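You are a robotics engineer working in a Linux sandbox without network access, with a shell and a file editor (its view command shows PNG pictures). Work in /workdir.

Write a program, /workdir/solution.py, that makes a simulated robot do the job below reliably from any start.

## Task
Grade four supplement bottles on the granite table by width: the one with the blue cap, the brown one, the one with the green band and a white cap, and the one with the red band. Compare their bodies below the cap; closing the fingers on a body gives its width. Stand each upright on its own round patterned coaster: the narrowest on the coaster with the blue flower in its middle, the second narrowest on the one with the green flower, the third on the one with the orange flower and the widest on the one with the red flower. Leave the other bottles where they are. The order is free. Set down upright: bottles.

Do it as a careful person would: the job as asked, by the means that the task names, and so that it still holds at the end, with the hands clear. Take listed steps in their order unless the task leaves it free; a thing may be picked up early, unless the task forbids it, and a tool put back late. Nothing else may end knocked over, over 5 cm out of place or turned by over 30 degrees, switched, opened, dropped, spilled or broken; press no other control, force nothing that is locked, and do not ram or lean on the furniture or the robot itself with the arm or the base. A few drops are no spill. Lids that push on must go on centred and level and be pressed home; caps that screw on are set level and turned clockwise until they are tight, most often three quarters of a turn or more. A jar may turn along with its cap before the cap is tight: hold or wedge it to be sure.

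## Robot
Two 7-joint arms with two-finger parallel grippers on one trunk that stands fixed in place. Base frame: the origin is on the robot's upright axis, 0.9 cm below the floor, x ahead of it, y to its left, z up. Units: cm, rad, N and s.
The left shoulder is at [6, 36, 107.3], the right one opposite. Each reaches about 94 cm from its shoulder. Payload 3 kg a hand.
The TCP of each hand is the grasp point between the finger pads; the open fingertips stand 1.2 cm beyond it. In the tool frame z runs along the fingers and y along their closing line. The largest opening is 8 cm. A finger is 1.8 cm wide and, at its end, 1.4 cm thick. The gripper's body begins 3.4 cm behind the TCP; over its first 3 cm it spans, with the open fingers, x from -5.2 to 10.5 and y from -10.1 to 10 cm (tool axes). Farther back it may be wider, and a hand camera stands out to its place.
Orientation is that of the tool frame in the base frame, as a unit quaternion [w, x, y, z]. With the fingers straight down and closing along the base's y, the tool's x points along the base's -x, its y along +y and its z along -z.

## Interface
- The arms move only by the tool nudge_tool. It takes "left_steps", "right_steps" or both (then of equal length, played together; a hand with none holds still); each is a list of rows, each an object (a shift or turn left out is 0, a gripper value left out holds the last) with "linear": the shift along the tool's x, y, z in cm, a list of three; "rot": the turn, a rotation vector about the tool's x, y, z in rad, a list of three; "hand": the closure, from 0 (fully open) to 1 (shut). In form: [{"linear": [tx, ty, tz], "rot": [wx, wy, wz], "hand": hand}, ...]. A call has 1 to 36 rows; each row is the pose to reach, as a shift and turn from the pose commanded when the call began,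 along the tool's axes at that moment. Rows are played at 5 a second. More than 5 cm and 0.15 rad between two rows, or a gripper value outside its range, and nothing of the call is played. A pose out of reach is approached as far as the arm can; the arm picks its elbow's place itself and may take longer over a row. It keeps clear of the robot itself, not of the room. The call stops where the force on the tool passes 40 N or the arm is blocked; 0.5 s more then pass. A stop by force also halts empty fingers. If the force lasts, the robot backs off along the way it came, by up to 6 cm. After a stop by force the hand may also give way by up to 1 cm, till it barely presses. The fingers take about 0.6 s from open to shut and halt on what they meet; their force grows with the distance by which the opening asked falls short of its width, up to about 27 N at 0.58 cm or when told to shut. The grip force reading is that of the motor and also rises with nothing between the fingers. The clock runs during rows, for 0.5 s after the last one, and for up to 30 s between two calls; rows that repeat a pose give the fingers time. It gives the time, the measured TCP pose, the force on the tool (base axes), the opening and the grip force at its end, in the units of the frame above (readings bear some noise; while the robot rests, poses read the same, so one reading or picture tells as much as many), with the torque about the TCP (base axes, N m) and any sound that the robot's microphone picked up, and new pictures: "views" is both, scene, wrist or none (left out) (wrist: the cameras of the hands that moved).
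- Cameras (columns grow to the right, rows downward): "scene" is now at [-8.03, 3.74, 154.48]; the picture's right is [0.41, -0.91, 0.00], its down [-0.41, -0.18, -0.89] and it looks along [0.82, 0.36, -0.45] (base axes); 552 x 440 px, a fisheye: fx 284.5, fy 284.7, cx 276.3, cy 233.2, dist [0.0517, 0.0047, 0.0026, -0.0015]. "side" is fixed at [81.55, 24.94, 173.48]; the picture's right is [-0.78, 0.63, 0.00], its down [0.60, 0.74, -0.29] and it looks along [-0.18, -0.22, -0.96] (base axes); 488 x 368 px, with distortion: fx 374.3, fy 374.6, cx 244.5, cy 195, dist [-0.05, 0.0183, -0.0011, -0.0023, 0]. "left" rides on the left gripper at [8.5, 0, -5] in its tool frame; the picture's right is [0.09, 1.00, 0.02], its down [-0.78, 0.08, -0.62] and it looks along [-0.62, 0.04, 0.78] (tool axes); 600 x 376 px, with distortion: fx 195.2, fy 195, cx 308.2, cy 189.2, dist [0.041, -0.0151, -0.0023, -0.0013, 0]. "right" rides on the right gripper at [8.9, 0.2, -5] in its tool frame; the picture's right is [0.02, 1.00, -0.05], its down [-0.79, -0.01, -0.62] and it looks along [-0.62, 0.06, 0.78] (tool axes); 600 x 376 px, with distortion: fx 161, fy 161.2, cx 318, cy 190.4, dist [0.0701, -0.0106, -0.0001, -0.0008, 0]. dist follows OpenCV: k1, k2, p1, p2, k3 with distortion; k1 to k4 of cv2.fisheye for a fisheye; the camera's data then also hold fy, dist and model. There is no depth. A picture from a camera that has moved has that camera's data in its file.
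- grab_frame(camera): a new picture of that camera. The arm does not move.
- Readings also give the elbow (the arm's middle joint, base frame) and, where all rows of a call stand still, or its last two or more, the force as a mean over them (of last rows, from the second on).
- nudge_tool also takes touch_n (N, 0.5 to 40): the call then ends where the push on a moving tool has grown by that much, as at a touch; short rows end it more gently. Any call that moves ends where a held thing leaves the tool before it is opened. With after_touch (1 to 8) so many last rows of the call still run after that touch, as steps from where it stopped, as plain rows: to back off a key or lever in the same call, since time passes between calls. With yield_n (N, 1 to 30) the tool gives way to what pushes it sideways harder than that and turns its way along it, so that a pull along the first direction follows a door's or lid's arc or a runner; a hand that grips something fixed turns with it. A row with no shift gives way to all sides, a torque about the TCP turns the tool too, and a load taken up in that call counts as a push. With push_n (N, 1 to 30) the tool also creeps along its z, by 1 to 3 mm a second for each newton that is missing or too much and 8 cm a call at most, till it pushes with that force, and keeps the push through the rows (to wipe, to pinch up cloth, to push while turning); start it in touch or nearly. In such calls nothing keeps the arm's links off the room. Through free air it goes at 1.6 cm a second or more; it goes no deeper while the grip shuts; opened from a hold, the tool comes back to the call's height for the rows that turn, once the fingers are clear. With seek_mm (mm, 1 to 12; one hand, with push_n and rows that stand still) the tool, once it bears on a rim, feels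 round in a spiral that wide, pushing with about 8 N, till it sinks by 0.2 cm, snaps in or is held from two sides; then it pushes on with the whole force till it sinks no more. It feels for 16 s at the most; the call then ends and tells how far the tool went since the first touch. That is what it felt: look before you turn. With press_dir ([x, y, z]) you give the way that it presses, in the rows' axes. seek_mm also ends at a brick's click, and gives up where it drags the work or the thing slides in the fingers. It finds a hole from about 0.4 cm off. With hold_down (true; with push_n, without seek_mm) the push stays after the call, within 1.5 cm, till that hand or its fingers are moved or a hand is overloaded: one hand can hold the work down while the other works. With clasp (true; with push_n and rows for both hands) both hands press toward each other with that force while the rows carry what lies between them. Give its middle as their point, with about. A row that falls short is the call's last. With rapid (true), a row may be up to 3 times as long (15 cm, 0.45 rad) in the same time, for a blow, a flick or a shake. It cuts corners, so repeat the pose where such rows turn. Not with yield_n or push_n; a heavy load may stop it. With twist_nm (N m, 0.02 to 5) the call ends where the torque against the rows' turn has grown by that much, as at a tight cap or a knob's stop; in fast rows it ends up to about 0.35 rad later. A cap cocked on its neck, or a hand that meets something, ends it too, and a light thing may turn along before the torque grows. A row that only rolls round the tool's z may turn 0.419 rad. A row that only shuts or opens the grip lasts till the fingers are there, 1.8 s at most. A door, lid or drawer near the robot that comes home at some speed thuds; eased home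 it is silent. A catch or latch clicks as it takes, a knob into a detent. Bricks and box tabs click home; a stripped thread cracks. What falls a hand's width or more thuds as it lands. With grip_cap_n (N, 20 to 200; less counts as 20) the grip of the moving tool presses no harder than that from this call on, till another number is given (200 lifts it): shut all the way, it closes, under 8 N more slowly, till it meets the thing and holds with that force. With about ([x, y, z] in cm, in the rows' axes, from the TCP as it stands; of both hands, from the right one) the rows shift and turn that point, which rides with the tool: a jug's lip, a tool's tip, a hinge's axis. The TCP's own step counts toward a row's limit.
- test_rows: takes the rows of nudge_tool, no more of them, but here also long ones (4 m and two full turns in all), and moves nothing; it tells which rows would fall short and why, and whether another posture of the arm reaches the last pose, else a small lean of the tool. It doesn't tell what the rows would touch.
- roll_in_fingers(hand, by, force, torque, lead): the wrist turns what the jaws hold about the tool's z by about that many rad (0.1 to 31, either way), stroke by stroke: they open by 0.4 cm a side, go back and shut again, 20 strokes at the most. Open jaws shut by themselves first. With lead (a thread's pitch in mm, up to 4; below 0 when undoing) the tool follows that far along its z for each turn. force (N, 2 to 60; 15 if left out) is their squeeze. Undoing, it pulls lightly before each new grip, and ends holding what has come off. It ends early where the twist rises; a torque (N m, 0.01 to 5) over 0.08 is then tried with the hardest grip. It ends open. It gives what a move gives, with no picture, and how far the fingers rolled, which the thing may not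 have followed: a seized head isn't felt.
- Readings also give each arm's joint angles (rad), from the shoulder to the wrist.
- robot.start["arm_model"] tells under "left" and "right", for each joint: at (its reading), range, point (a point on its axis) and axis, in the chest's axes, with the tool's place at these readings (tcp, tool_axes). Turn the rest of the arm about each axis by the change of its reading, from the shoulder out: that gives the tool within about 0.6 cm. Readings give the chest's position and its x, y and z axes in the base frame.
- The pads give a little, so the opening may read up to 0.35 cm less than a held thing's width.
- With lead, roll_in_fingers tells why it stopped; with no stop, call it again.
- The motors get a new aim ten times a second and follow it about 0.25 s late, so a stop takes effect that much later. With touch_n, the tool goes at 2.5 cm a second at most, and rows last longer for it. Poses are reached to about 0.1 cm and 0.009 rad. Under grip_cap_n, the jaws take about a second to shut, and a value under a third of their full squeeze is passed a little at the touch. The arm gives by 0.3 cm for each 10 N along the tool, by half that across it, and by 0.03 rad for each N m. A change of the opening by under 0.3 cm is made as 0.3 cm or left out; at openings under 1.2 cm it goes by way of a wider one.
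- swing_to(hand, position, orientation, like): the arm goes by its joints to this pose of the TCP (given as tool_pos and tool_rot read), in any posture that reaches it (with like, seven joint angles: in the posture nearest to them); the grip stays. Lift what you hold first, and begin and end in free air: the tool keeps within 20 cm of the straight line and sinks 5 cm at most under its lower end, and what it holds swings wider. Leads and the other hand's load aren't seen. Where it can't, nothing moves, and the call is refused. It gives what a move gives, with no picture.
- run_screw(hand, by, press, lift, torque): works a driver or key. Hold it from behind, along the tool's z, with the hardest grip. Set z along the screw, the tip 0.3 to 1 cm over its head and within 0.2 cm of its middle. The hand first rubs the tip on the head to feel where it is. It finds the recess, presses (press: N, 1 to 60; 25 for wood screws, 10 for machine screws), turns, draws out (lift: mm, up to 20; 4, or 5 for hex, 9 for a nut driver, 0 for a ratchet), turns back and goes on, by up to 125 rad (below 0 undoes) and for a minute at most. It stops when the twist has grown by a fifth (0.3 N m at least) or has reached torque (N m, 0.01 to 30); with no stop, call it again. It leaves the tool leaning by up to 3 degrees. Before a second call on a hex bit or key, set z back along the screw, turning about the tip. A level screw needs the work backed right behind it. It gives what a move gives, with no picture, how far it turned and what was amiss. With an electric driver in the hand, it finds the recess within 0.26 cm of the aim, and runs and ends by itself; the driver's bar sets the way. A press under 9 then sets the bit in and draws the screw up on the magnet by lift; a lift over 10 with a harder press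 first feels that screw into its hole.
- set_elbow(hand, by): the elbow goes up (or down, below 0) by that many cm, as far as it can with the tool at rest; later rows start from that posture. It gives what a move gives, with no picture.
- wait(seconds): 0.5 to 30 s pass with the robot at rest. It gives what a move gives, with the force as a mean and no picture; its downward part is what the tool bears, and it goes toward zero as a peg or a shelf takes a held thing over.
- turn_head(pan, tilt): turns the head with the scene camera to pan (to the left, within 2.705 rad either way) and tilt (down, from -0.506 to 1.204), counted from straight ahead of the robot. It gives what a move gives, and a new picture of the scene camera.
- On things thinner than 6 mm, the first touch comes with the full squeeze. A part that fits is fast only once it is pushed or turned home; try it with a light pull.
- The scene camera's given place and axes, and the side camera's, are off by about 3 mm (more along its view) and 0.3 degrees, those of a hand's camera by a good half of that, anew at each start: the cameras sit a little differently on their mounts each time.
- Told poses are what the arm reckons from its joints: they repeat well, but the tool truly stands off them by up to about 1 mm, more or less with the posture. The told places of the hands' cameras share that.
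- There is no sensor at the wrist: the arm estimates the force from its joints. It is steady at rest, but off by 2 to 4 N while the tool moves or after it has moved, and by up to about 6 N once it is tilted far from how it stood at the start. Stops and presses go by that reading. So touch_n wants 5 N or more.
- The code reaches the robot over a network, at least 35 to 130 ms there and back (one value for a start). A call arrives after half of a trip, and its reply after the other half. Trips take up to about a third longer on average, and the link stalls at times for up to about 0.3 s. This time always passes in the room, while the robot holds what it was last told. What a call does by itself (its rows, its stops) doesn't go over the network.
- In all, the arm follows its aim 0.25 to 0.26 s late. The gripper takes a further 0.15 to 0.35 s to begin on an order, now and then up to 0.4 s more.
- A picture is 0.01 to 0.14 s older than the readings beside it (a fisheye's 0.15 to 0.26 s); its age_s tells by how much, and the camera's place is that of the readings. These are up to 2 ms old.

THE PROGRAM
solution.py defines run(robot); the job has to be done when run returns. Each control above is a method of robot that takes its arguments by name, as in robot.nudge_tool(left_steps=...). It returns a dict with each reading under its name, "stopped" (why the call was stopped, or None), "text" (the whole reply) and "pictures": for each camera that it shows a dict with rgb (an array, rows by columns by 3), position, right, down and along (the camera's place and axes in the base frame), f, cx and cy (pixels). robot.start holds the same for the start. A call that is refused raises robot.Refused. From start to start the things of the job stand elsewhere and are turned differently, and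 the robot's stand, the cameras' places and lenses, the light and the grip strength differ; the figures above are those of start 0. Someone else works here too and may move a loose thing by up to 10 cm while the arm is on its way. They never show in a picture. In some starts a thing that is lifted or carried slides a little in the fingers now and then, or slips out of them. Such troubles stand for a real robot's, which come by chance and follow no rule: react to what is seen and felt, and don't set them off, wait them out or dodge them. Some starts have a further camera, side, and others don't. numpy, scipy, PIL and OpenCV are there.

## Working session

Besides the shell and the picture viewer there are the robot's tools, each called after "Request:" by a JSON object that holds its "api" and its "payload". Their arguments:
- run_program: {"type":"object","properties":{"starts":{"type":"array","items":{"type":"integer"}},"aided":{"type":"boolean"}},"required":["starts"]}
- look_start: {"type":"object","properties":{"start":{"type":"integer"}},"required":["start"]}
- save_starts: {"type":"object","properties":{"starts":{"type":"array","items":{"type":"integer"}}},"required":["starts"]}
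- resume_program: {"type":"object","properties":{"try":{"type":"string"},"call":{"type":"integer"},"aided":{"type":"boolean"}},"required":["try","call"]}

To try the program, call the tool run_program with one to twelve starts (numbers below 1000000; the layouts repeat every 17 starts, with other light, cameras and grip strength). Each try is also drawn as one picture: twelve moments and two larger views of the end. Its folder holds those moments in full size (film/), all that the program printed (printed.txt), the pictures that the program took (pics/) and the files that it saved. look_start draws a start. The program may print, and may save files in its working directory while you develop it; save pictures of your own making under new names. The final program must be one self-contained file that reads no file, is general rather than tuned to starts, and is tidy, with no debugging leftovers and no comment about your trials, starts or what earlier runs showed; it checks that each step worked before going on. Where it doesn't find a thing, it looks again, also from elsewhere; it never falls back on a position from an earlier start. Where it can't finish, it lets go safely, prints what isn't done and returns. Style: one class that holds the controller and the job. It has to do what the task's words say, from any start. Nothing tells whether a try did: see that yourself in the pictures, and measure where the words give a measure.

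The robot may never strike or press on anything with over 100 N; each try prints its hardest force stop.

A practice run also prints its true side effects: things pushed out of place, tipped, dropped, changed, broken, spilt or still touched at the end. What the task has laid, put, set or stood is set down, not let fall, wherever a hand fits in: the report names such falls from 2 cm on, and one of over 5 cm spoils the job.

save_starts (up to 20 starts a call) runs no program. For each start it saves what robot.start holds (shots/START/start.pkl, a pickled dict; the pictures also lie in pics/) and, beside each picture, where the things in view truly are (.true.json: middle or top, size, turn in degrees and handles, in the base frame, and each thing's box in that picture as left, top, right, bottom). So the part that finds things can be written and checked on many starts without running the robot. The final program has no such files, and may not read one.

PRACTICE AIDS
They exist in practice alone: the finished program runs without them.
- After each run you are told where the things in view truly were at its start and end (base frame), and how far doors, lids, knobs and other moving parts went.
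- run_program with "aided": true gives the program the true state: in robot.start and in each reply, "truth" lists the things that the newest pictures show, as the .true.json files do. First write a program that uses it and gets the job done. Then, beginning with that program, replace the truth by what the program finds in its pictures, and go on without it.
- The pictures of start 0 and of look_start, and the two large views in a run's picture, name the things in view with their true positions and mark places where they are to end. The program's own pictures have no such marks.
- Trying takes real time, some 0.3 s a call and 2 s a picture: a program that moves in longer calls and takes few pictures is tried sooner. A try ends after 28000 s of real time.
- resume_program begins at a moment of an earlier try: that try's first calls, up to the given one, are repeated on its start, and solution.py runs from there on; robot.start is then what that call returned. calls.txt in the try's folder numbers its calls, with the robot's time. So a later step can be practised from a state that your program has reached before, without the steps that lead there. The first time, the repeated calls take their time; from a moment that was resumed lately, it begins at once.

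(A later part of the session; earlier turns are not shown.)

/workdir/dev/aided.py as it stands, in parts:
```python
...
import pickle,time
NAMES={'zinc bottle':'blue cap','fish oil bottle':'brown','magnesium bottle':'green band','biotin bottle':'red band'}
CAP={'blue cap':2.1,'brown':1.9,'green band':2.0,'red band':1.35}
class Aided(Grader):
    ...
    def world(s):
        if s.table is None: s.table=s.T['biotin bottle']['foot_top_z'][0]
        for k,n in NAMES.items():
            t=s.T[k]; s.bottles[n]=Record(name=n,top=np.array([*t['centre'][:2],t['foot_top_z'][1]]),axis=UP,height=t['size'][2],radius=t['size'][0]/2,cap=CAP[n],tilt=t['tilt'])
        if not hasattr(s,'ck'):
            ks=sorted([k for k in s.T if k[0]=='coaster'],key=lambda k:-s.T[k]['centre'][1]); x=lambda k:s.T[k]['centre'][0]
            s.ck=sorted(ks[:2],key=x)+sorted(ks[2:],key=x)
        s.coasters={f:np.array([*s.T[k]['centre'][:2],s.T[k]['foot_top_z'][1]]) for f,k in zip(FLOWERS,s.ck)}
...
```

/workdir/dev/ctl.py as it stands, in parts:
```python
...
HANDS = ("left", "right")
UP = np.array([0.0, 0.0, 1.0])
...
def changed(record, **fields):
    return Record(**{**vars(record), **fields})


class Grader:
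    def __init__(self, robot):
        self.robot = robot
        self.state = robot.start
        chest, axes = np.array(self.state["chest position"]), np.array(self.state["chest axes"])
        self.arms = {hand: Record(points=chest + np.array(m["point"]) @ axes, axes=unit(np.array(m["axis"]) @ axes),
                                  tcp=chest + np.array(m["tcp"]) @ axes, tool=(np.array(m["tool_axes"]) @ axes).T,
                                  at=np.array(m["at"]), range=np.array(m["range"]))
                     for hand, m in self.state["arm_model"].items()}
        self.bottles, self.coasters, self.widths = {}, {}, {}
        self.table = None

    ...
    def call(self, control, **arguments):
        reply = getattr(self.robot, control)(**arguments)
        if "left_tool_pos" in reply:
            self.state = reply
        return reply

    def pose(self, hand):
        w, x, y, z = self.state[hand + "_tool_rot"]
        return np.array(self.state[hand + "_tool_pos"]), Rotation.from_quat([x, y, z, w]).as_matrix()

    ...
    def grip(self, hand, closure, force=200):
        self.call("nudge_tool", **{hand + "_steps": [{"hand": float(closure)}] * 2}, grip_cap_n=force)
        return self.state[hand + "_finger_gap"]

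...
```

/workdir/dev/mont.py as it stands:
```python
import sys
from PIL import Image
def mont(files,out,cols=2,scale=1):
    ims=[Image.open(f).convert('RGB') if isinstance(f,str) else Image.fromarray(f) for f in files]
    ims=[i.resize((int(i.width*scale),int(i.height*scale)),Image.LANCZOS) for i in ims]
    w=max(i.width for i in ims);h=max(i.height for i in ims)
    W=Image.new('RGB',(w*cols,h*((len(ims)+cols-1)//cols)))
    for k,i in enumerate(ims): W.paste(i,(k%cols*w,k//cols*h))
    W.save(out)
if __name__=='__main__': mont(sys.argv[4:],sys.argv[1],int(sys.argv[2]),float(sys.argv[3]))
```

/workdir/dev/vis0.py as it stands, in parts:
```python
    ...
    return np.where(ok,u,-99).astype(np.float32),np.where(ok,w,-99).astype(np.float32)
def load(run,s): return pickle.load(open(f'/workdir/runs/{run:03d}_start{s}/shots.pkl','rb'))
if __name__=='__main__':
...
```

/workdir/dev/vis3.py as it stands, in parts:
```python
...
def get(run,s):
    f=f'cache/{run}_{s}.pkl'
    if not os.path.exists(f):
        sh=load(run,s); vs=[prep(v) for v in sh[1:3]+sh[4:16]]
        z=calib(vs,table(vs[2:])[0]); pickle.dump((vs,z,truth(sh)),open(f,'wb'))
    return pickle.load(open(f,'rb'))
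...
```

View /workdir/m0.png

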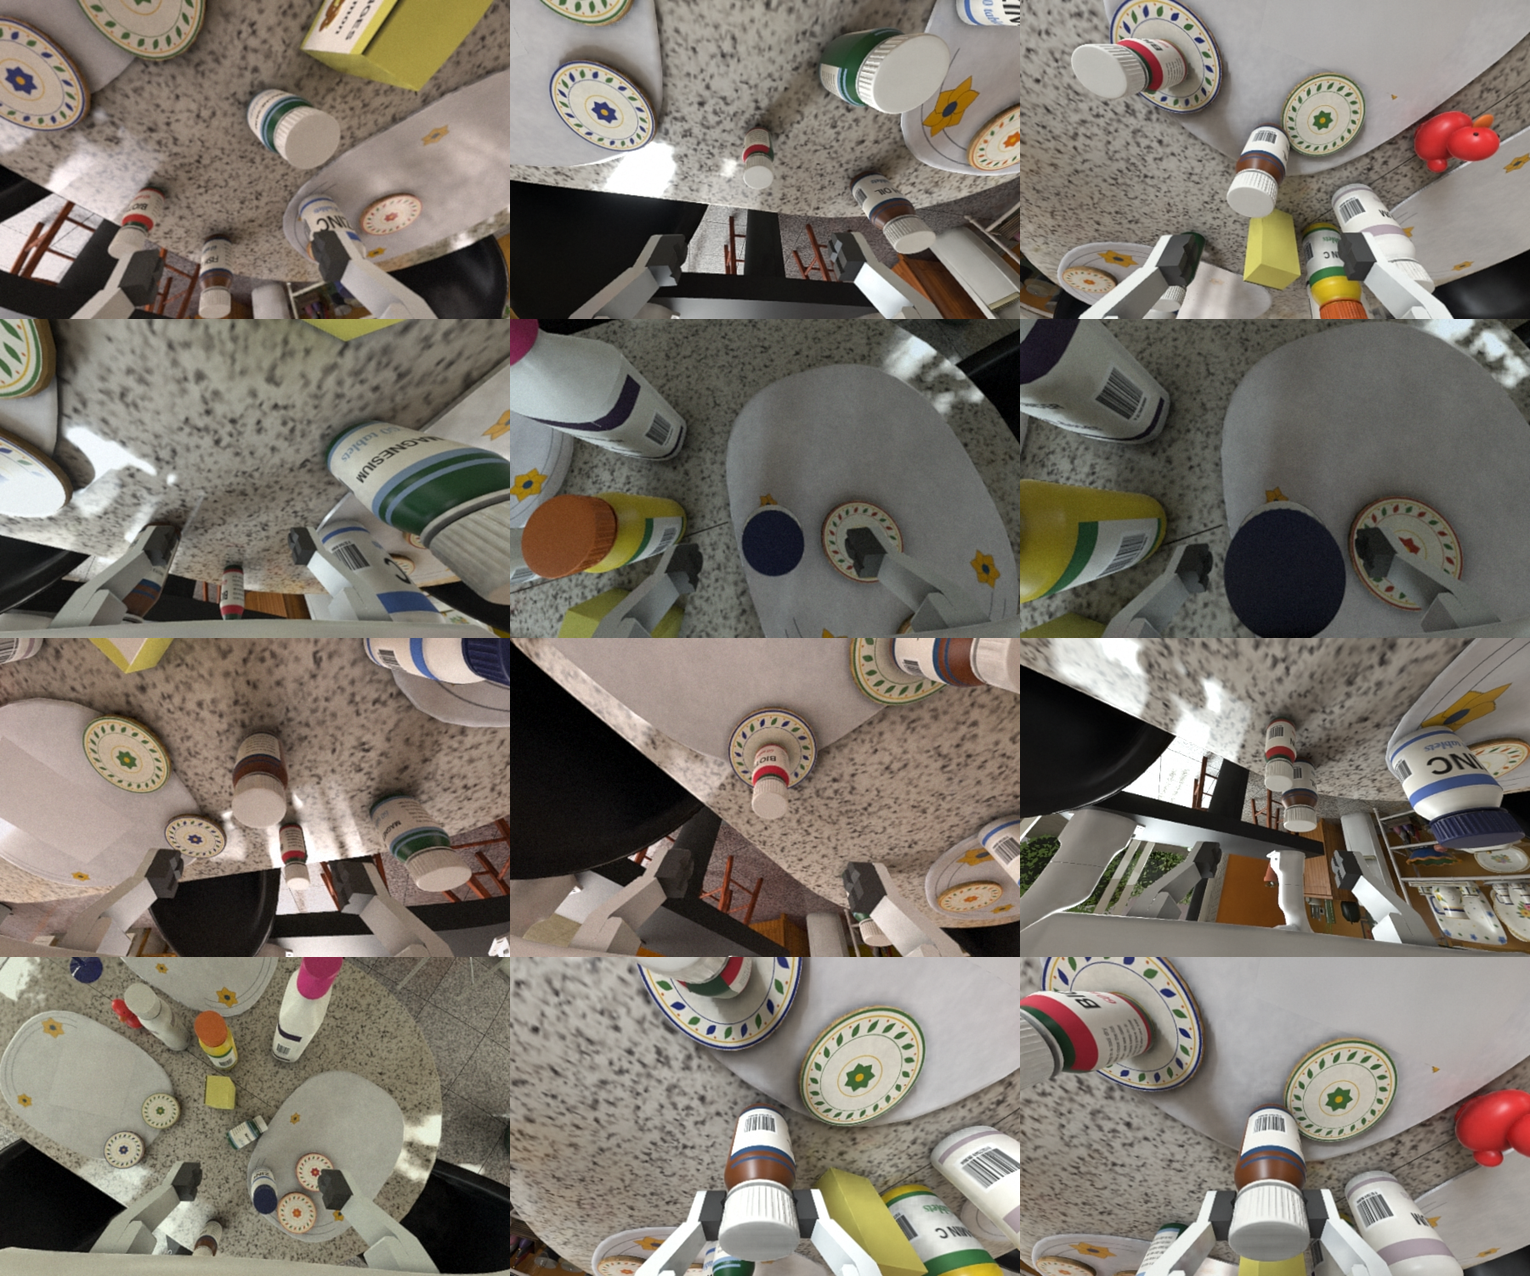

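```bash
cd /workdir/dev; cat > per.py <<'E'
from ctl import *
AREA = (50, 118, -38, 58)


def rotation(quaternion):
    w, x, y, z = quaternion
    return Rotation.from_quat([x, y, z, w]).as_matrix()


def project(view, points):
    pixels = (np.asarray(points, np.float32) - view.eye) @ view.lens.T
    return pixels[..., :2] / np.maximum(pixels[..., 2:], .3)


def sample(view, points):
    """colour and visibility"""
    pixels = project(view, points).reshape(-1, 2)
    padded = np.resize(pixels, (len(pixels) // 1024 + 1, 1024, 2))
    found = cv2.remap(view.image, padded, None, cv2.INTER_LINEAR).reshape(-1, 4)[:len(pixels)].reshape(*points.shape[:-1], 4)
    return found[..., :3], found[..., 3] > .99


def plan_view(view, z, cell, area=AREA):
    plane = view.lens @ np.column_stack([[0, cell, 0], [cell, 0, 0], [area[0], area[2], z] - view.eye])
    size = round((area[3] - area[2]) / cell), round((area[1] - area[0]) / cell)
    found = cv2.warpPerspective(view.image, plane, size, flags=cv2.INTER_LINEAR | cv2.WARP_INVERSE_MAP)
    ahead = plane[2, 0] * np.arange(size[0]) + plane[2, 1] * np.arange(size[1])[:, None] + plane[2, 2] > 0
    return found[..., :3], (found[..., 3] > .99) & ahead


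def blur(image, sigma):
    return cv2.GaussianBlur(image, (0, 0), sigma)


def grey(colours):
    return colours @ np.float32([1 / 3] * 3)


def shrink(mask, by):
    return cv2.erode(mask.astype(np.uint8), np.ones((2 * by + 1,) * 2), borderValue=0) > 0


def median(values, seen, share=.5):
    """over the first axis, of the seen"""
    seen = seen.reshape(seen.shape + (1,) * (values.ndim - seen.ndim))
    ranked = np.sort(np.where(seen, values, np.inf), 0)
    rank = np.maximum(seen.sum(0, keepdims=True) - 1, 0) * share
    middle = sum(np.take_along_axis(ranked, f(rank).astype(int), 0)[0] for f in (np.floor, np.ceil)) / 2
    return np.nan_to_num(middle, posinf=0)


def stack(pairs):
    return [np.array(part) for part in zip(*pairs)]


def mount(view, error):
    view.eye = (view.eye + view.tool @ error[:3]).astype(np.float32)
    view.lens = (view.lens @ Rotation.from_rotvec(-view.tool @ error[3:]).as_matrix()).astype(np.float32)


def make_view(picture, hand, state):
    inner = np.array([[picture["f"], 0, picture["cx"]], [0, picture.get("fy", picture["f"]), picture["cy"]], [0, 0, 1]])
    image = np.dstack([picture["rgb"] / 255, np.ones(picture["rgb"].shape[:2])]).astype(np.float32)
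    dist = np.array(picture.get("dist", np.zeros(4)), float)
    if picture.get("model") == "fisheye":
        image = cv2.fisheye.undistortImage(image, inner, dist, Knew=inner)
    else:
        image = cv2.undistort(image, inner, dist)
    view = Record(hand=hand, image=image, tool=rotation(state[hand + "_tool_rot"]), eye=np.float32(picture["position"]),
                  lens=np.float32(inner @ [picture["right"], picture["down"], picture["along"]]))
    half = state[hand + "_finger_gap"] / 2
    finger = ((-.2, 1.4), (1.5, 1.4), (-.2, -1.2), (2.8, -2.6), (2.8, -4), (.3, -4))
    parts = [[(x, side * (half + y), z) for x in (-1.1, 1.1) for y, z in finger] for side in (-1, 1)]
    parts.append(list(itertools.product((-2, 2.4), (-10.5, 10.5), (-3.3, -7))))
    seen = (image[..., 3] > .99).astype(np.uint8)
    for part in parts:
        corners = project(view, state[hand + "_tool_pos"] + np.array(part) @ view.tool.T)
        cv2.fillConvexPoly(seen, cv2.convexHull(corners.astype(np.int32)), 0)
    image[..., 3] = shrink(seen, 2)
    return view


def colour_cast(views, z):
    colours, seen = stack(plan_view(view, z, .5, (62, 100, -20, 45)) for view in views)
    colours = colours[seen & (colours.max(-1) < .98)] + .01
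    return np.median(colours / grey(colours)[:, None], 0)


def balance(view, cast):
    colours = np.minimum(view.image[..., :3] / cast, 1 / cast.max())
    view.image[..., :3] = colours / np.percentile(grey(colours)[view.image[..., 3] > 0], 80)


def speckle(view, z, cell, area=AREA):
    colours, seen = plan_view(view, z, cell, area)
    detail = blur(grey(colours), 1) - blur(grey(colours), 4)
    seen = shrink(seen, 4)
    return detail / np.sqrt(blur(detail ** 2, 5) + .016 ** 2) * seen, seen


def agreement(views, z, area=AREA):
    """pairwise correlation"""
    detail, seen = stack(speckle(view, z, .25, area) for view in views)
    count = seen.sum(0)
    return (detail.sum(0) ** 2 - (detail ** 2).sum(0)) / np.maximum(count * (count - 1), 6)


def summit(left, middle, right):
    return .5 * (left - right) / min(left - 2 * middle + right, -1e-6)


def calibrate(views, z):
    cell, unknowns, total = .2, 13 + 6 * len(views), np.zeros(12)
    prior = np.r_[([.2] * 3 + [.003] * 3) * 2, 5, ([.03] * 3 + [.0005] * 3) * len(views)] ** -2.0
    for _ in range(2):
        detail, seen = stack(speckle(view, z, cell) for view in views)
        patches = []
        for i, j in itertools.product(*(range(16, n - 16, 12) for n in seen.shape[1:])):
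            spot = np.array([AREA[0] + i * cell, AREA[2] + j * cell, z])
            able = np.flatnonzero(seen[:, i - 15:i + 16, j - 15:j + 16].all((1, 2)))
            if len(able) < 4:
                continue
            pattern = detail[min(able, key=lambda k: np.linalg.norm(views[k].eye - spot)), i - 10:i + 11, j - 10:j + 11]
            rates, shifts = [], []
            for k in able if pattern.std() > .7 else ():
                match = cv2.matchTemplate(detail[k, i - 15:i + 16, j - 15:j + 16], pattern, cv2.TM_CCOEFF_NORMED)
                a, b = np.unravel_index(match.argmax(), match.shape)
                if match[a, b] > .7 and 0 < a < 10 and 0 < b < 10:
                    shifts.append([a - 5 + summit(*match[a - 1:a + 2, b]), b - 5 + summit(*match[a, b - 1:b + 2])])
                    tool, ray = views[k].tool, spot - views[k].eye
                    flatten = np.c_[np.eye(2), -ray[:2] / ray[2]]
                    rate = np.zeros((2, unknowns))
                    rate[:, 12] = -flatten[:, 2]
                    for first in (6 * HANDS.index(views[k].hand), 13 + 6 * k):
                        rate[:, first:first + 6] = flatten @ np.c_[tool, np.cross(tool.T, ray).T]
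                    rates.append(rate)
            if len(rates) >= 4:
                patches.append(((rates - np.mean(rates, 0)).reshape(-1, unknowns), cell * (np.mean(shifts, 0) - shifts).ravel()))
        x = np.zeros(unknowns)
        for spread in (.3, .1, .05, .03, .03):
            normal, pull = np.diag(prior), -prior * np.r_[total, np.zeros(unknowns - 12)]
            for rate, shift in patches:
                weight = (.05 * (1 + np.mean((rate @ x - shift) ** 2) / spread ** 2)) ** -2
                normal, pull = normal + weight * rate.T @ rate, pull + weight * rate.T @ shift
            x = np.linalg.solve(normal, pull)
        z, total = z + x[12], total + x[:12]
        for view in views:
            mount(view, x[:12].reshape(2, 6)[HANDS.index(view.hand)])
    return z, dict(zip(HANDS, total.reshape(2, 6)))


def edge_field(views, z, cell, area=AREA):
    total, count = 0, 0
    for view in views:
        colours, seen = plan_view(view, z, cell, area)
        light = np.log(blur(grey(colours), .6) + .15)
        slope = np.array([cv2.Sobel(light, -1, 0, 1), cv2.Sobel(light, -1, 1, 0)])
        seen = shrink(seen, 2)
        total, count = total + slope * (seen / (cv2.magnitude(*slope) + .35)), count + seen.astype(np.float32)
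    return total / (count + 2)


def ring_response(field, radius):
    reach = int(radius + 3)
    offsets = np.mgrid[-reach:reach + 1, -reach:reach + 1]
    out = np.hypot(*offsets) + 1e-9
    weight = np.exp(-((out - radius) / .8) ** 2)
    return sum(cv2.filter2D(part, -1, offset / out * weight / weight.sum()) for part, offset in zip(field, offsets))


def peaks(score, apart, count):
    score, found = score.copy(), []
    for _ in range(count):
        i, j = np.unravel_index(score.argmax(), score.shape)
        found.append((i, j))
        cv2.circle(score, (int(j), int(i)), int(apart), -9, -1)
    return found


def cap_candidates(views, table):
    cell, heights, radii = .25, np.arange(6.5, 14, .35), np.arange(1.1, 2.7, .2)
    best = np.zeros(plan_view(views[0], table, cell)[1].shape + (4,), np.float32)
    for height in heights:
        field = edge_field(views, table + height, cell)
        for radius in radii:
            score = ring_response(field, radius / cell)
            better = abs(score) * radius ** .3 > best[..., 0]
            best[better, 0] = abs(score[better]) * radius ** .3
            best[better, 3] = -np.sign(score[better])
            best[better, 1:3] = height, radius
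    return [Record(top=np.array([AREA[0] + i * cell, AREA[2] + j * cell, table + best[i, j, 1]]), axis=UP, height=float(best[i, j, 1]),
                   cap=float(best[i, j, 2]), radius=1.22 * best[i, j, 2], score=best[i, j, 0], sign=best[i,j,3]) for i, j in peaks(best[..., 0], 2.5 / cell, 14)]
E
cat > data.py <<'E'
from per import *
import pickle,os,time,glob
from mont import mont
NAMES={'zinc bottle':'blue cap','fish oil bottle':'brown','magnesium bottle':'green band','biotin bottle':'red band'}
np.set_printoptions(suppress=True,linewidth=200,precision=2)
def load(run,s): return pickle.load(open(f'/workdir/runs/{run:03d}_start{s}/shots.pkl','rb'))
def get(run,s):
    sh=[x for x in load(run,s) if x['cam'] in HANDS]
    if run==3:
        d={}
        for x in sh[:14]:
            for t in x['truth']: d[t['name'],tuple(t['centre'])]=t
        for i,x in enumerate(sh): x['truth']=list(d.values()); x['tag']='start' if i<2 else 'survey' if i<14 else 'hover:'+['brown','green band','red band','blue cap'][i-14]
    V=[]
    for x in sh:
        v=make_view(x,x['cam'],x['state']); v.tag=x['tag']; v.truth=x['truth']; v.state=x['state']; V.append(v)
    sv=[v for v in V if v.tag=='survey']; first=V[:2]+sv[:12]
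    cast={h:colour_cast([v for v in first if v.hand==h],76.2) for h in HANDS}
    for v in V: balance(v,cast[v.hand])
    f=f'cache/c{run}_{s}.pkl'
    if not os.path.exists(f):
        c=[changed(v) for v in first]
        z=max(np.arange(72,81,.3),key=lambda z:agreement(c,z,(60,100,-10,35)).mean())
        pickle.dump(calibrate(c,z),open(f,'wb'))
    z,m=pickle.load(open(f,'rb'))
    for v in V: mount(v,m[v.hand])
    return Record(z=z,surveys=[sv[i:i+12] for i in range(0,len(sv)-11,12)],other=[v for v in V[2:] if v.tag!='survey'],name=f'{run}_{s}')
SETS=[(3,s) for s in range(9)]+[(6,s) for s in (9,10,11,12,13,14,15,16,19,21)]
def tb(v): return {NAMES[t['name']]:t for t in v.truth if t['name'] in NAMES}
def ttop(t): return np.array([*t['centre'][:2],t['foot_top_z'][1]])
def show(im): return np.uint8(np.clip(im[...,:3]*200,0,255))
E
cat > t1.py <<'E'
from data import *
for k in SETS:
    D=get(*k)
    for vs in (D.surveys[0],D.surveys[-1])[:len(D.surveys)]:
        t0=time.time(); C=cap_candidates(vs,D.z); o=[]; used=set()
        for n,t in sorted(tb(vs[-1]).items()):
            d=[np.linalg.norm((c.top-ttop(t))[:2]) for c in C]; i=int(np.argmin(d)); c=C[i]
            o.append('%s #%d %.2f dz%.1f r%.1f'%(n[:3],i,c.score,c.top[2]-ttop(t)[2],c.cap) if d[i]<1 else n[:3]+' MISS')
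        fp=[c for c in C if min(np.linalg.norm(c.top[:2]-t['centre'][:2]) for t in vs[-1].truth if 'bottle' in t['name'])>2.5]
        print(D.name,'%.2f'%(D.z-tb(D.surveys[0][0])['red band']['foot_top_z'][0]),' | '.join(o),'FP %.2f'%fp[0].score,np.round(fp[0].top),round(time.time()-t0,1))
E
python3 t1.py
```

```text
3_0 -0.17 blu #0 0.71 dz-0.4 r2.1 | bro #2 0.52 dz-0.4 r1.9 | gre #1 0.60 dz-0.3 r2.1 | red #3 0.48 dz-0.6 r1.5 FP 0.34 [98. 54. 89.] 2.0
3_1 0.08 blu #0 0.64 dz-0.1 r2.1 | bro #2 0.57 dz-0.1 r1.9 | gre #1 0.60 dz-0.4 r2.1 | red #3 0.50 dz-0.0 r1.3 FP 0.30 [107.  11.  83.] 2.0
3_2 -0.04 blu #0 0.65 dz-0.6 r2.3 | bro #1 0.54 dz-0.3 r1.9 | gre #3 0.50 dz-0.1 r2.1 | red #2 0.53 dz-0.5 r1.5 FP 0.29 [104.  24.  86.] 2.0
3_3 0.00 blu #0 0.68 dz-0.2 r2.1 | bro #1 0.54 dz-0.3 r1.9 | gre #3 0.45 dz-0.1 r2.1 | red #2 0.50 dz-0.1 r1.5 FP 0.35 [95. 43. 82.] 2.0
3_4 0.05 blu #0 0.68 dz-0.2 r2.1 | bro #1 0.58 dz-0.3 r2.1 | gre #2 0.58 dz-0.1 r2.1 | red #3 0.49 dz-0.1 r1.3 FP 0.40 [108.  24.  88.] 2.0
3_5 0.03 blu #1 0.63 dz-1.6 r2.3 | bro #0 0.63 dz-0.6 r2.1 | gre #2 0.60 dz-0.8 r2.3 | red #3 0.56 dz-0.4 r1.5 FP 0.34 [98. 26. 83.] 1.9
3_6 0.14 blu #0 0.66 dz-0.4 r2.3 | bro #2 0.55 dz-1.1 r2.1 | gre #1 0.58 dz-0.3 r2.1 | red #3 0.48 dz-0.3 r1.5 FP 0.31 [96. 10. 86.] 1.9
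3_7 -0.04 blu #0 0.73 dz-0.2 r2.1 | bro #1 0.60 dz-0.3 r2.1 | gre #2 0.58 dz-0.5 r2.1 | red #3 0.47 dz-0.2 r1.3 FP 0.33 [105.   2.  86.] 1.9
3_8 0.06 blu #0 0.66 dz-0.1 r2.1 | bro #2 0.58 dz-0.6 r2.1 | gre #3 0.56 dz-0.4 r2.1 | red #1 0.59 dz-0.4 r1.5 FP 0.37 [95. 16. 84.] 1.9
6_9 -0.07 blu #0 0.66 dz-1.0 r2.3 | bro #1 0.61 dz0.1 r1.9 | gre #3 0.55 dz-0.2 r2.1 | red #2 0.55 dz-0.5 r1.5 FP 0.35 [110.  47.  90.] 1.9
6_9 -0.07 blu #0 0.66 dz-0.2 r2.1 | bro #2 0.44 dz-4.2 r2.3 | gre #1 0.58 dz-0.2 r2.1 | red MISS FP 0.36 [110.  47.  90.] 2.0
6_10 -0.04 blu #0 0.65 dz-1.3 r2.3 | bro #1 0.62 dz-0.6 r2.1 | gre #2 0.58 dz-0.1 r1.9 | red #3 0.47 dz-0.1 r1.3 FP 0.34 [107.  52.  87.] 2.0
6_10 -0.04 blu #0 0.65 dz-0.2 r2.1 | bro #3 0.44 dz-0.3 r1.9 | gre #1 0.59 dz-0.2 r2.1 | red #4 0.41 dz-0.2 r1.3 FP 0.35 [107.  52.  87.] 2.0
6_11 0.05 blu #0 0.71 dz-0.8 r2.3 | bro #2 0.54 dz-0.2 r1.9 | gre #1 0.64 dz-0.0 r2.1 | red #3 0.54 dz-0.0 r1.3 FP 0.36 [108.  12.  88.] 2.0
6_11 0.05 blu #0 0.72 dz-0.1 r2.1 | bro #3 0.45 dz-3.8 r2.5 | gre #1 0.45 dz-0.1 r2.1 | red #5 0.40 dz-2.5 r1.5 FP 0.37 [110.  18.  89.] 2.0
6_12 -0.15 blu #0 0.66 dz-0.9 r2.3 | bro #1 0.53 dz-0.7 r2.1 | gre #3 0.50 dz-0.5 r2.1 | red #2 0.53 dz-1.3 r1.5 FP 0.33 [86. 20. 85.] 2.1
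6_12 -0.15 blu #0 0.64 dz-0.2 r2.1 | bro #2 0.44 dz-1.1 r2.1 | gre #1 0.46 dz-1.2 r2.1 | red #4 0.35 dz-0.5 r1.3 FP 0.35 [86. 20. 85.] 2.1
6_13 0.19 blu #0 0.65 dz-1.4 r2.1 | bro #1 0.57 dz-0.1 r1.9 | gre #2 0.50 dz0.1 r2.1 | red #3 0.43 dz0.1 r1.3 FP 0.31 [106.  15.  87.] 2.0
6_13 0.19 blu #0 0.67 dz-0.0 r2.1 | bro #1 0.49 dz-4.0 r2.3 | gre #2 0.46 dz-0.3 r2.1 | red #4 0.40 dz0.0 r1.3 FP 0.37 [66. 26. 85.] 2.0
6_14 0.01 blu #0 0.71 dz-0.4 r2.3 | bro #2 0.48 dz-0.2 r1.9 | gre #1 0.63 dz-0.1 r2.1 | red #3 0.46 dz-0.1 r1.3 FP 0.36 [104.  52.  91.] 2.0
6_14 0.01 blu #0 0.70 dz-0.1 r2.1 | bro #2 0.42 dz-4.1 r2.3 | gre #1 0.47 dz-1.8 r1.9 | red #9 0.32 dz-0.0 r1.3 FP 0.36 [105.  52.  90.] 2.2
6_15 -0.11 blu #0 0.73 dz-1.0 r2.3 | bro #2 0.49 dz-0.3 r2.1 | gre #1 0.65 dz-0.6 r2.1 | red #3 0.45 dz-0.2 r1.5 FP 0.34 [90. 14. 85.] 2.0
6_15 -0.11 blu #0 0.73 dz-1.0 r2.3 | bro #1 0.48 dz-0.3 r2.1 | gre MISS | red #2 0.44 dz-0.2 r1.5 FP 0.34 [90. 14. 85.] 2.0
6_16 -0.03 blu #0 0.71 dz-0.9 r2.3 | bro #1 0.63 dz-0.3 r1.9 | gre #2 0.61 dz-0.5 r2.1 | red #3 0.51 dz-0.1 r1.3 FP 0.36 [107.   7.  84.] 1.9
6_16 -0.03 blu #0 0.73 dz-0.2 r2.1 | bro #2 0.46 dz-1.0 r2.1 | gre #1 0.48 dz-0.5 r2.1 | red #4 0.38 dz-0.2 r1.3 FP 0.36 [107.   7.  84.] 1.9
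6_19 0.16 blu #0 0.67 dz-1.4 r2.3 | bro #2 0.52 dz-0.1 r1.9 | gre #5 0.41 dz-2.7 r2.3 | red #1 0.57 dz0.1 r1.3 FP 0.42 [66. 21. 85.] 1.9
6_19 0.16 blu #0 0.72 dz-1.1 r2.3 | bro #1 0.49 dz-3.6 r2.3 | gre #3 0.47 dz-0.3 r2.1 | red MISS FP 0.37 [109.  27.  89.] 1.9
6_21 0.09 blu #0 0.64 dz-0.5 r2.1 | bro #1 0.48 dz-0.2 r1.9 | gre #2 0.39 dz-2.8 r2.5 | red #3 0.37 dz-0.4 r1.3 FP 0.35 [65. 19. 85.] 2.0
6_21 0.09 blu #0 0.70 dz-1.5 r2.3 | bro #2 0.47 dz-3.7 r2.5 | gre #1 0.50 dz-0.1 r2.1 | red #3 0.44 dz-2.5 r1.5 FP 0.32 [93. 51. 83.] 2.1
```

```bash
cd /workdir; ls; ls dev runs; cat dev/ctl.py
```

```text
dev
m0.png
m1.png
pics
runs
shots
solution.py
start0
tr.py
dev:
aided.py
base.py
cache
ctl.py
data.py
mont.py
per.py
plantest.py
t1.py
vis0.py
vis1.py
vis2.py
vis3.py

runs:
002_start1
003_start0
003_start1
003_start2
003_start3
003_start4
003_start5
003_start6
003_start7
003_start8
004_start1
005_start1
006_start10
006_start11
006_start12
006_start13
006_start14
006_start15
006_start16
006_start19
006_start21
006_start9
import itertools
from types import SimpleNamespace as Record
import heapq
import cv2
import numpy as np
from scipy import ndimage
from scipy.spatial.transform import Rotation

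HANDS = ("left", "right")
UP = np.array([0.0, 0.0, 1.0])
FLOWERS = ("blue", "green", "orange", "red")
PALM, PALM_GAP = 3.4, 0.25
HAND_BOXES = [((-1, 4, -1), (1, 5.5, 1.2)), ((-1, -5.5, -1), (1, -4, 1.2)),
              ((-1.1, 4.5, -3.4), (1.1, 6.7, -2.2)), ((-1.1, -6.7, -3.4), (1.1, -4.5, -2.2)),
              ((-2.1, -10.3, -10.3), (2.1, 10.3, -3.4)), ((-5.3, -1.8, -9.5), (-2.5, 1.8, -5)),
              ((6.8, -2.4, -8.7), (11.3, 2.4, -3.9)), ((3.5, -1, -7), (5.5, 1, -6.2)),
              ((-4.6, -4.6, -12), (4.6, 4.6, -10.3))]
YAWS = np.radians(np.arange(0, 360, 10))
TILTS = np.array([0, .2, -.2, .4, -.4, .6, -.6, .75, .9])
HOVER, HIGH, CARRY = 15.0, 26.0, 3.0
SURVEY = [(62, 38, 2, .35), (74, 38, 2, .5), (84, 38, 2, .65), (84, 14, -22, .65), (74, 14, -22, .5), (62, 14, -22, .35)]


def unit(v):
    return v / np.linalg.norm(v, axis=-1, keepdims=True)


def tool_axes(yaw, tilt):
    yaw, tilt = (a[..., None] for a in np.broadcast_arrays(yaw, tilt))
    ahead = np.concatenate([np.cos(yaw), np.sin(yaw), 0 * yaw], -1)
    x = ahead * np.cos(tilt) + UP * np.sin(tilt)
    z = ahead * np.sin(tilt) - UP * np.cos(tilt)
    return np.stack([x, np.cross(z, x), z], -1)


def box_points(low, high):
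    lines = [np.linspace(a, b, int(np.ceil((b - a) / s)) + 1) for a, b, s in zip(low, high, (2.3, 1.7, 3.5))]
    return np.array(list(itertools.product(*lines)))


HAND_POINTS = np.concatenate([box_points(*box) for box in HAND_BOXES]).astype(np.float32)


def forward(arm, q):
    turn, shift = np.tile(np.eye(3), (len(q), 1, 1)), np.zeros((len(q), 3))
    points, axes = [], []
    for j in range(7):
        points.append(turn @ arm.points[j] + shift)
        axes.append(turn @ arm.axes[j])
        step = Rotation.from_rotvec(axes[j] * (q[:, j:j + 1] - arm.at[j])).as_matrix()
        turn = step @ turn
        shift = np.einsum("nij,nj->ni", step, shift - points[j]) + points[j]
    return np.stack(points, 1), np.stack(axes, 1), turn @ arm.tcp + shift, turn @ arm.tool


def inverse(arm, pos, rot):
    free = [0, 1, 3, 4, 5]
    low = np.maximum(arm.range[:, 0] + .1, [-2, -.3, 0, .62, -1.3, .12, -9])
    high = np.minimum(arm.range[:, 1] - .1, [2, 9, 0, 9, 1.3, 9, 9])
    q = np.tile([0, .6, 0, 1.6, 0, .8, 0], (len(pos), 1))
    out = pos - arm.points[0]
    q[:, 0] = np.arctan2(out[:, 1], out[:, 0]) * arm.axes[0][2]
    for _ in range(16):
        points, axes, tcp, tool = forward(arm, q)
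        error = np.concatenate([pos - tcp, 20 * (rot[..., 2] - tool[..., 2])], 1)
        rates = np.concatenate([np.cross(axes, tcp[:, None] - points),
                                20 * np.cross(axes, tool[:, None, :, 2])], 2)[:, free]
        step = np.linalg.solve(rates @ rates.transpose(0, 2, 1) + .3 * np.eye(5), rates @ error[..., None])[..., 0]
        q[:, free] += step / np.maximum(1, np.abs(step).max(1, keepdims=True) / .4)
        q = np.clip(q, low, high)
    roll = np.arctan2((np.cross(tool[..., 0], rot[..., 0]) * axes[:, 6]).sum(1), (tool[..., 0] * rot[..., 0]).sum(1))
    middle, half = arm.range[6].mean(), np.ptp(arm.range[6]) / 2
    q[:, 6] = (roll - middle + np.pi) % (2 * np.pi) + middle - np.pi
    ok = (np.linalg.norm(error, axis=1) < .05) & (abs(q[:, 6] - middle) < half - .3)
    wrist, across, back = points[:, 5], axes[:, 5], unit(points[:, 3] - points[:, 5])
    over = tcp - 20.7 * tool[..., 2]
    links = [over, over + 5 * tool[..., 2], wrist, wrist + 7 * across, wrist - 7 * across, wrist + 10 * back, wrist + 20 * back]
    return Record(q=q, ok=ok, links=np.stack(links, 1))


def bottle_distance(bottle, points):
    rel = points - bottle.top.astype(np.float32)
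    depth = -(rel @ bottle.axis.astype(np.float32))
    out = np.sqrt(np.maximum((rel * rel).sum(-1) - depth ** 2, 0))
    return np.minimum(*[np.hypot(np.maximum(out - radius, 0), np.maximum(np.maximum(begin - depth, depth - bottle.height), 0))
                        for radius, begin in ((bottle.cap, 0), (bottle.radius, 2.5))])


def changed(record, **fields):
    return Record(**{**vars(record), **fields})


class Grader:
    def __init__(self, robot):
        self.robot = robot
        self.state = robot.start
        chest, axes = np.array(self.state["chest position"]), np.array(self.state["chest axes"])
        self.arms = {hand: Record(points=chest + np.array(m["point"]) @ axes, axes=unit(np.array(m["axis"]) @ axes),
                                  tcp=chest + np.array(m["tcp"]) @ axes, tool=(np.array(m["tool_axes"]) @ axes).T,
                                  at=np.array(m["at"]), range=np.array(m["range"]))
                     for hand, m in self.state["arm_model"].items()}
        self.bottles, self.coasters, self.widths = {}, {}, {}
        self.table = None

    # ---- motion
    def call(self, control, **arguments):
        reply = getattr(self.robot, control)(**arguments)
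        if "left_tool_pos" in reply:
            self.state = reply
        return reply

    def pose(self, hand):
        w, x, y, z = self.state[hand + "_tool_rot"]
        return np.array(self.state[hand + "_tool_pos"]), Rotation.from_quat([x, y, z, w]).as_matrix()

    def is_at(self, hand, pos, rot, slack=.5):
        now, axes = self.pose(hand)
        return np.linalg.norm(now - pos) < slack and Rotation.from_matrix(axes.T @ rot).magnitude() < .04

    def move(self, goals, pace=3.0, **options):
        legs = {}
        for hand, (pos, rot) in goals.items():
            now, axes = self.pose(hand)
            legs[hand] = axes.T @ (pos - now), Rotation.from_matrix(axes.T @ rot).as_rotvec()
        count = max(max(np.linalg.norm(shift) / pace, np.linalg.norm(turn) / .11) for shift, turn in legs.values())
        shares = np.linspace(0, 1, min(int(count), 35) + 2)[1:]
        rows = {hand + "_steps": [{"linear": (shift * s).tolist(), "rot": (turn * s).tolist()} for s in shares]
                for hand, (shift, turn) in legs.items()}
        reply = self.call("nudge_tool", **rows, **options)
        return not reply["stopped"] and all(self.is_at(hand, *goal) for hand, goal in goals.items())

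    def swing(self, hand, pos, rot):
        x, y, z, w = Rotation.from_matrix(rot).as_quat().tolist()
        like = inverse(self.arms[hand], pos[None], rot[None]).q[0]
        try:
            self.call("swing_to", hand=hand, position=pos.tolist(), orientation=[w, x, y, z], like=like.tolist())
        except self.robot.Refused as e:
            print('refused', e)
            return False
        return self.is_at(hand, pos, rot)

    def grip(self, hand, closure, force=200):
        self.call("nudge_tool", **{hand + "_steps": [{"hand": float(closure)}] * 2}, grip_cap_n=force)
        return self.state[hand + "_finger_gap"]

    def highest(self, hand, pos, rot, height):
        line = np.linspace(pos, [*pos[:2], self.table + height], 12)
        ok = inverse(self.arms[hand], line, np.tile(rot, (12, 1, 1))).ok
        return line[ok][-1] if ok.any() else line[-1]

    def rise(self, hand, height=HIGH):
        pos, rot = self.pose(hand)
        if pos[2] < self.table + height - 1:
            self.move({hand: (self.highest(hand, pos, rot, height), rot)})

    def outward(self, hand, x, y, tilt):
        shoulder = self.arms[hand].points[0]
        return np.array([x, y, shoulder[2] - 2.5]), tool_axes(np.arctan2(y - shoulder[1], x - shoulder[0]), tilt)

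    def park(self, hand):
        goal = self.outward(hand, 58, 55 if hand == "left" else -55, .2)
        if not self.is_at(hand, *goal):
            self.rise(hand)
            self.swing(hand, *goal)

    # ---- planning
    def clutter_distance(self, points):
        cells = np.rint((points - self.clutter.origin) / self.clutter.cell).astype(int)
        cells = np.clip(cells, 0, np.array(self.clutter.distance.shape) - 1)
        return self.clutter.distance[cells[..., 0], cells[..., 1], cells[..., 2]]

    def postures(self, hand, pos, rot):
        arm = inverse(self.arms[hand], pos, rot)
        body = np.concatenate([pos[:, None] + HAND_POINTS @ rot.transpose(0, 2, 1), arm.links], 1)[arm.ok].astype(np.float32)
        radii = np.r_[np.zeros(len(HAND_POINTS)), np.full(arm.links.shape[1], 6.3)]
        return Record(hand=hand, pos=pos, rot=rot, q=arm.q, ok=arm.ok, body=body, radii=radii, known={})

    def clearance(self, poses, bottles):
        room = np.full(len(poses.ok), -1.0)
        keys = [None] + [tuple(bottle.top) for bottle in bottles]
        for key, bottle in zip(keys, [None] + bottles):
            if key not in poses.known:
                distance = (bottle_distance(bottle, poses.body) if bottle else
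                            np.minimum(self.clutter_distance(poses.body), poses.body[..., 2] - self.table + .5))
                poses.known[key] = (distance - poses.radii).min(1)
        room[poses.ok] = np.min([poses.known[key] for key in keys], 0)
        return room

    def grasps(self, hand, bottle):
        tilt, yaw = (a.ravel() for a in np.meshgrid(TILTS, YAWS, indexing="ij"))
        rot = Rotation.align_vectors([bottle.axis], [UP])[0].as_matrix() @ tool_axes(yaw, tilt)
        behind = PALM - PALM_GAP - bottle.cap * abs(np.sin(tilt))
        cap = np.stack([(.8 + behind) * np.tan(tilt), 0 * tilt, -behind], 1)
        return self.postures(hand, bottle.top - np.einsum("nij,nj->ni", rot, cap), rot)

    def effort(self, poses, bottles):
        room, q = self.clearance(poses, bottles), poses.q
        cost = (3 * np.maximum(0, 1 - room / 2.5) ** 2 + 8 * np.maximum(0, 1 - room) + .3 * np.exp(-room / 4)
                + 3 * np.maximum(0, .9 - q[:, 3]) + 2 * np.maximum(0, .3 - q[:, 5])
                + .3 * q[:, 4] ** 2 + .03 * abs(q[:, 6] + 2.8))
        return np.where(room > .3, cost, np.inf).reshape(len(TILTS), -1) + .5 * abs(TILTS)[:, None] + .1 * (TILTS < 0)[:, None]

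    def stood(self, bottle, foot):
        return changed(bottle, top=foot + bottle.height * UP, axis=UP)

    def next_step(self, goals):
        names = list(self.bottles)
        spots = self.free_spots()
        sites = [[self.bottles[n]] + [self.stood(self.bottles[n], foot) for foot in spots + ([goals[n]] if n in goals else [])]
                 for n in names]
        cache = {}

        def options(i, site, hand, layout):
            if (i, site, hand) not in cache:
                cache[i, site, hand] = self.grasps(hand, sites[i][site])
            poses = cache[i, site, hand]
            return poses, self.effort(poses, [sites[k][s] for k, s in enumerate(layout) if k != i])

        def best(i, layout, to=None):
            found = Record(cost=np.inf)
            if to is not None:
                there = sites[i][to]
                line = there.top - np.linspace(0, there.height, 6)[:, None] * UP
                if any(bottle_distance(sites[k][s], line).min() < there.radius + .7 for k, s in enumerate(layout) if k != i):
                    return found
            for hand in HANDS:
                take, taking = options(i, layout[i], hand, layout)
                put, putting = options(i, to, hand, layout) if to is not None else (take, np.zeros_like(taking))
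                roll = abs(take.q[:, 6].reshape(len(TILTS), -1, 1) - put.q[:, 6].reshape(len(TILTS), 1, -1))
                cost = taking[:, :, None] + putting[:, None, :] + .1 * roll
                t, a, b = np.unravel_index(cost.argmin(), cost.shape)
                if cost[t, a, b] < found.cost:
                    a, b, c = t * len(YAWS) + a, t * len(YAWS) + b, cost[t, a, b]
                    found = Record(cost=c, name=names[i], hand=hand, tilt=TILTS[t], take=(take.pos[a], take.rot[a]), put=(put.pos[b], put.rot[b]),
                                   roll=put.q[b, 6] - take.q[a, 6],
                                   to=sites[i][to] if to is not None else None, final=to is not None and to > len(spots))
            return found

        order = itertools.count()
        queue, seen = [(0, next(order), (0,) * len(names), None)], set()
        while queue:
            cost, _, layout, first = heapq.heappop(queue)
            if not np.isfinite(cost):
                break
            if layout is None or goals and all(s > len(spots) for n, s in zip(names, layout) if n in goals):
                return first
            if layout in seen:
                continue
            seen.add(layout)
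            if not goals:
                steps = [best(i, layout) for i, n in enumerate(names) if n not in self.widths]
                heapq.heappush(queue, (cost + sum(s.cost for s in steps), next(order), None, first or min(steps, key=lambda s: (s.hand, s.cost))))
            for i, name in enumerate(names):
                for to in range(1, len(sites[i])):
                    if to != layout[i] <= len(spots) and (name in goals or not goals):
                        step = best(i, layout, to)
                        heapq.heappush(queue, (cost + step.cost + 3, next(order), layout[:i] + (to,) + layout[i + 1:], first or step))
        return None

    def route(self, hand, held, goal, turn):
        """held: bottle as held now"""
        pos, rot = self.pose(hand)
        others = [b for b in self.bottles.values() if b.name != held.name]
        line = (held.top - np.linspace(0, held.height, 5)[:, None] * held.axis - pos) @ rot
        across = np.cross(UP, goal - pos)
        across /= max(np.linalg.norm(across), 1e-6)
        shares = np.linspace(0, 1, 25)
        rots = Rotation.from_rotvec(np.outer(shares * turn, UP)).as_matrix() @ rot
        hang = pos[2] - (held.top - held.height * held.axis)[2]
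        found = Record(cost=np.inf)
        for height in (CARRY, 5, 8, 11, 14, 17, 22):
            if found.cost < 6 * height:
                break
            bends = list(itertools.product(np.arange(-16, 17, 4), repeat=2))
            paths = np.array([np.linspace(pos, goal, 25) + np.outer(np.interp(shares, [0, .25, .75, 1], [0, a, b, 0]), across) for a, b in bends])
            paths[..., 2] = self.table + height + hang
            flat, turned = paths.reshape(-1, 3), np.tile(rots, (len(paths), 1, 1))
            room = self.clearance(self.postures(hand, flat, turned), others)
            load = flat[:, None] + line @ turned.transpose(0, 2, 1)
            ring = load[:, :, None] + held.radius * tool_axes(YAWS[::3], 0.)[:, :, 0]
            near = np.min([self.clutter_distance(ring)] + [bottle_distance(b, ring) for b in others], 0).min((1, 2))
            room = np.minimum(room, near).reshape(len(paths), -1)
            off = self.off_table(load[:, -1]).reshape(len(paths), -1)
            length = np.linalg.norm(np.diff(paths, axis=1), axis=2).sum(1)
            cost = length - length.min() + 6 * height + 25 * np.maximum(0, 2.2 - room.min(1)) ** 2 + 10 * np.maximum(0, 3 - room).mean(1) + 30 * off.mean(1)
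            cost[room.min(1) < .3] = np.inf
            if cost.min() < found.cost:
                k = cost.argmin()
                found = Record(cost=cost.min(), height=height, room=room[k].min(), bend=bends[k], poses=[(paths[k, i], rots[i]) for i in (0, 6, 18, 24)])
        return found
```

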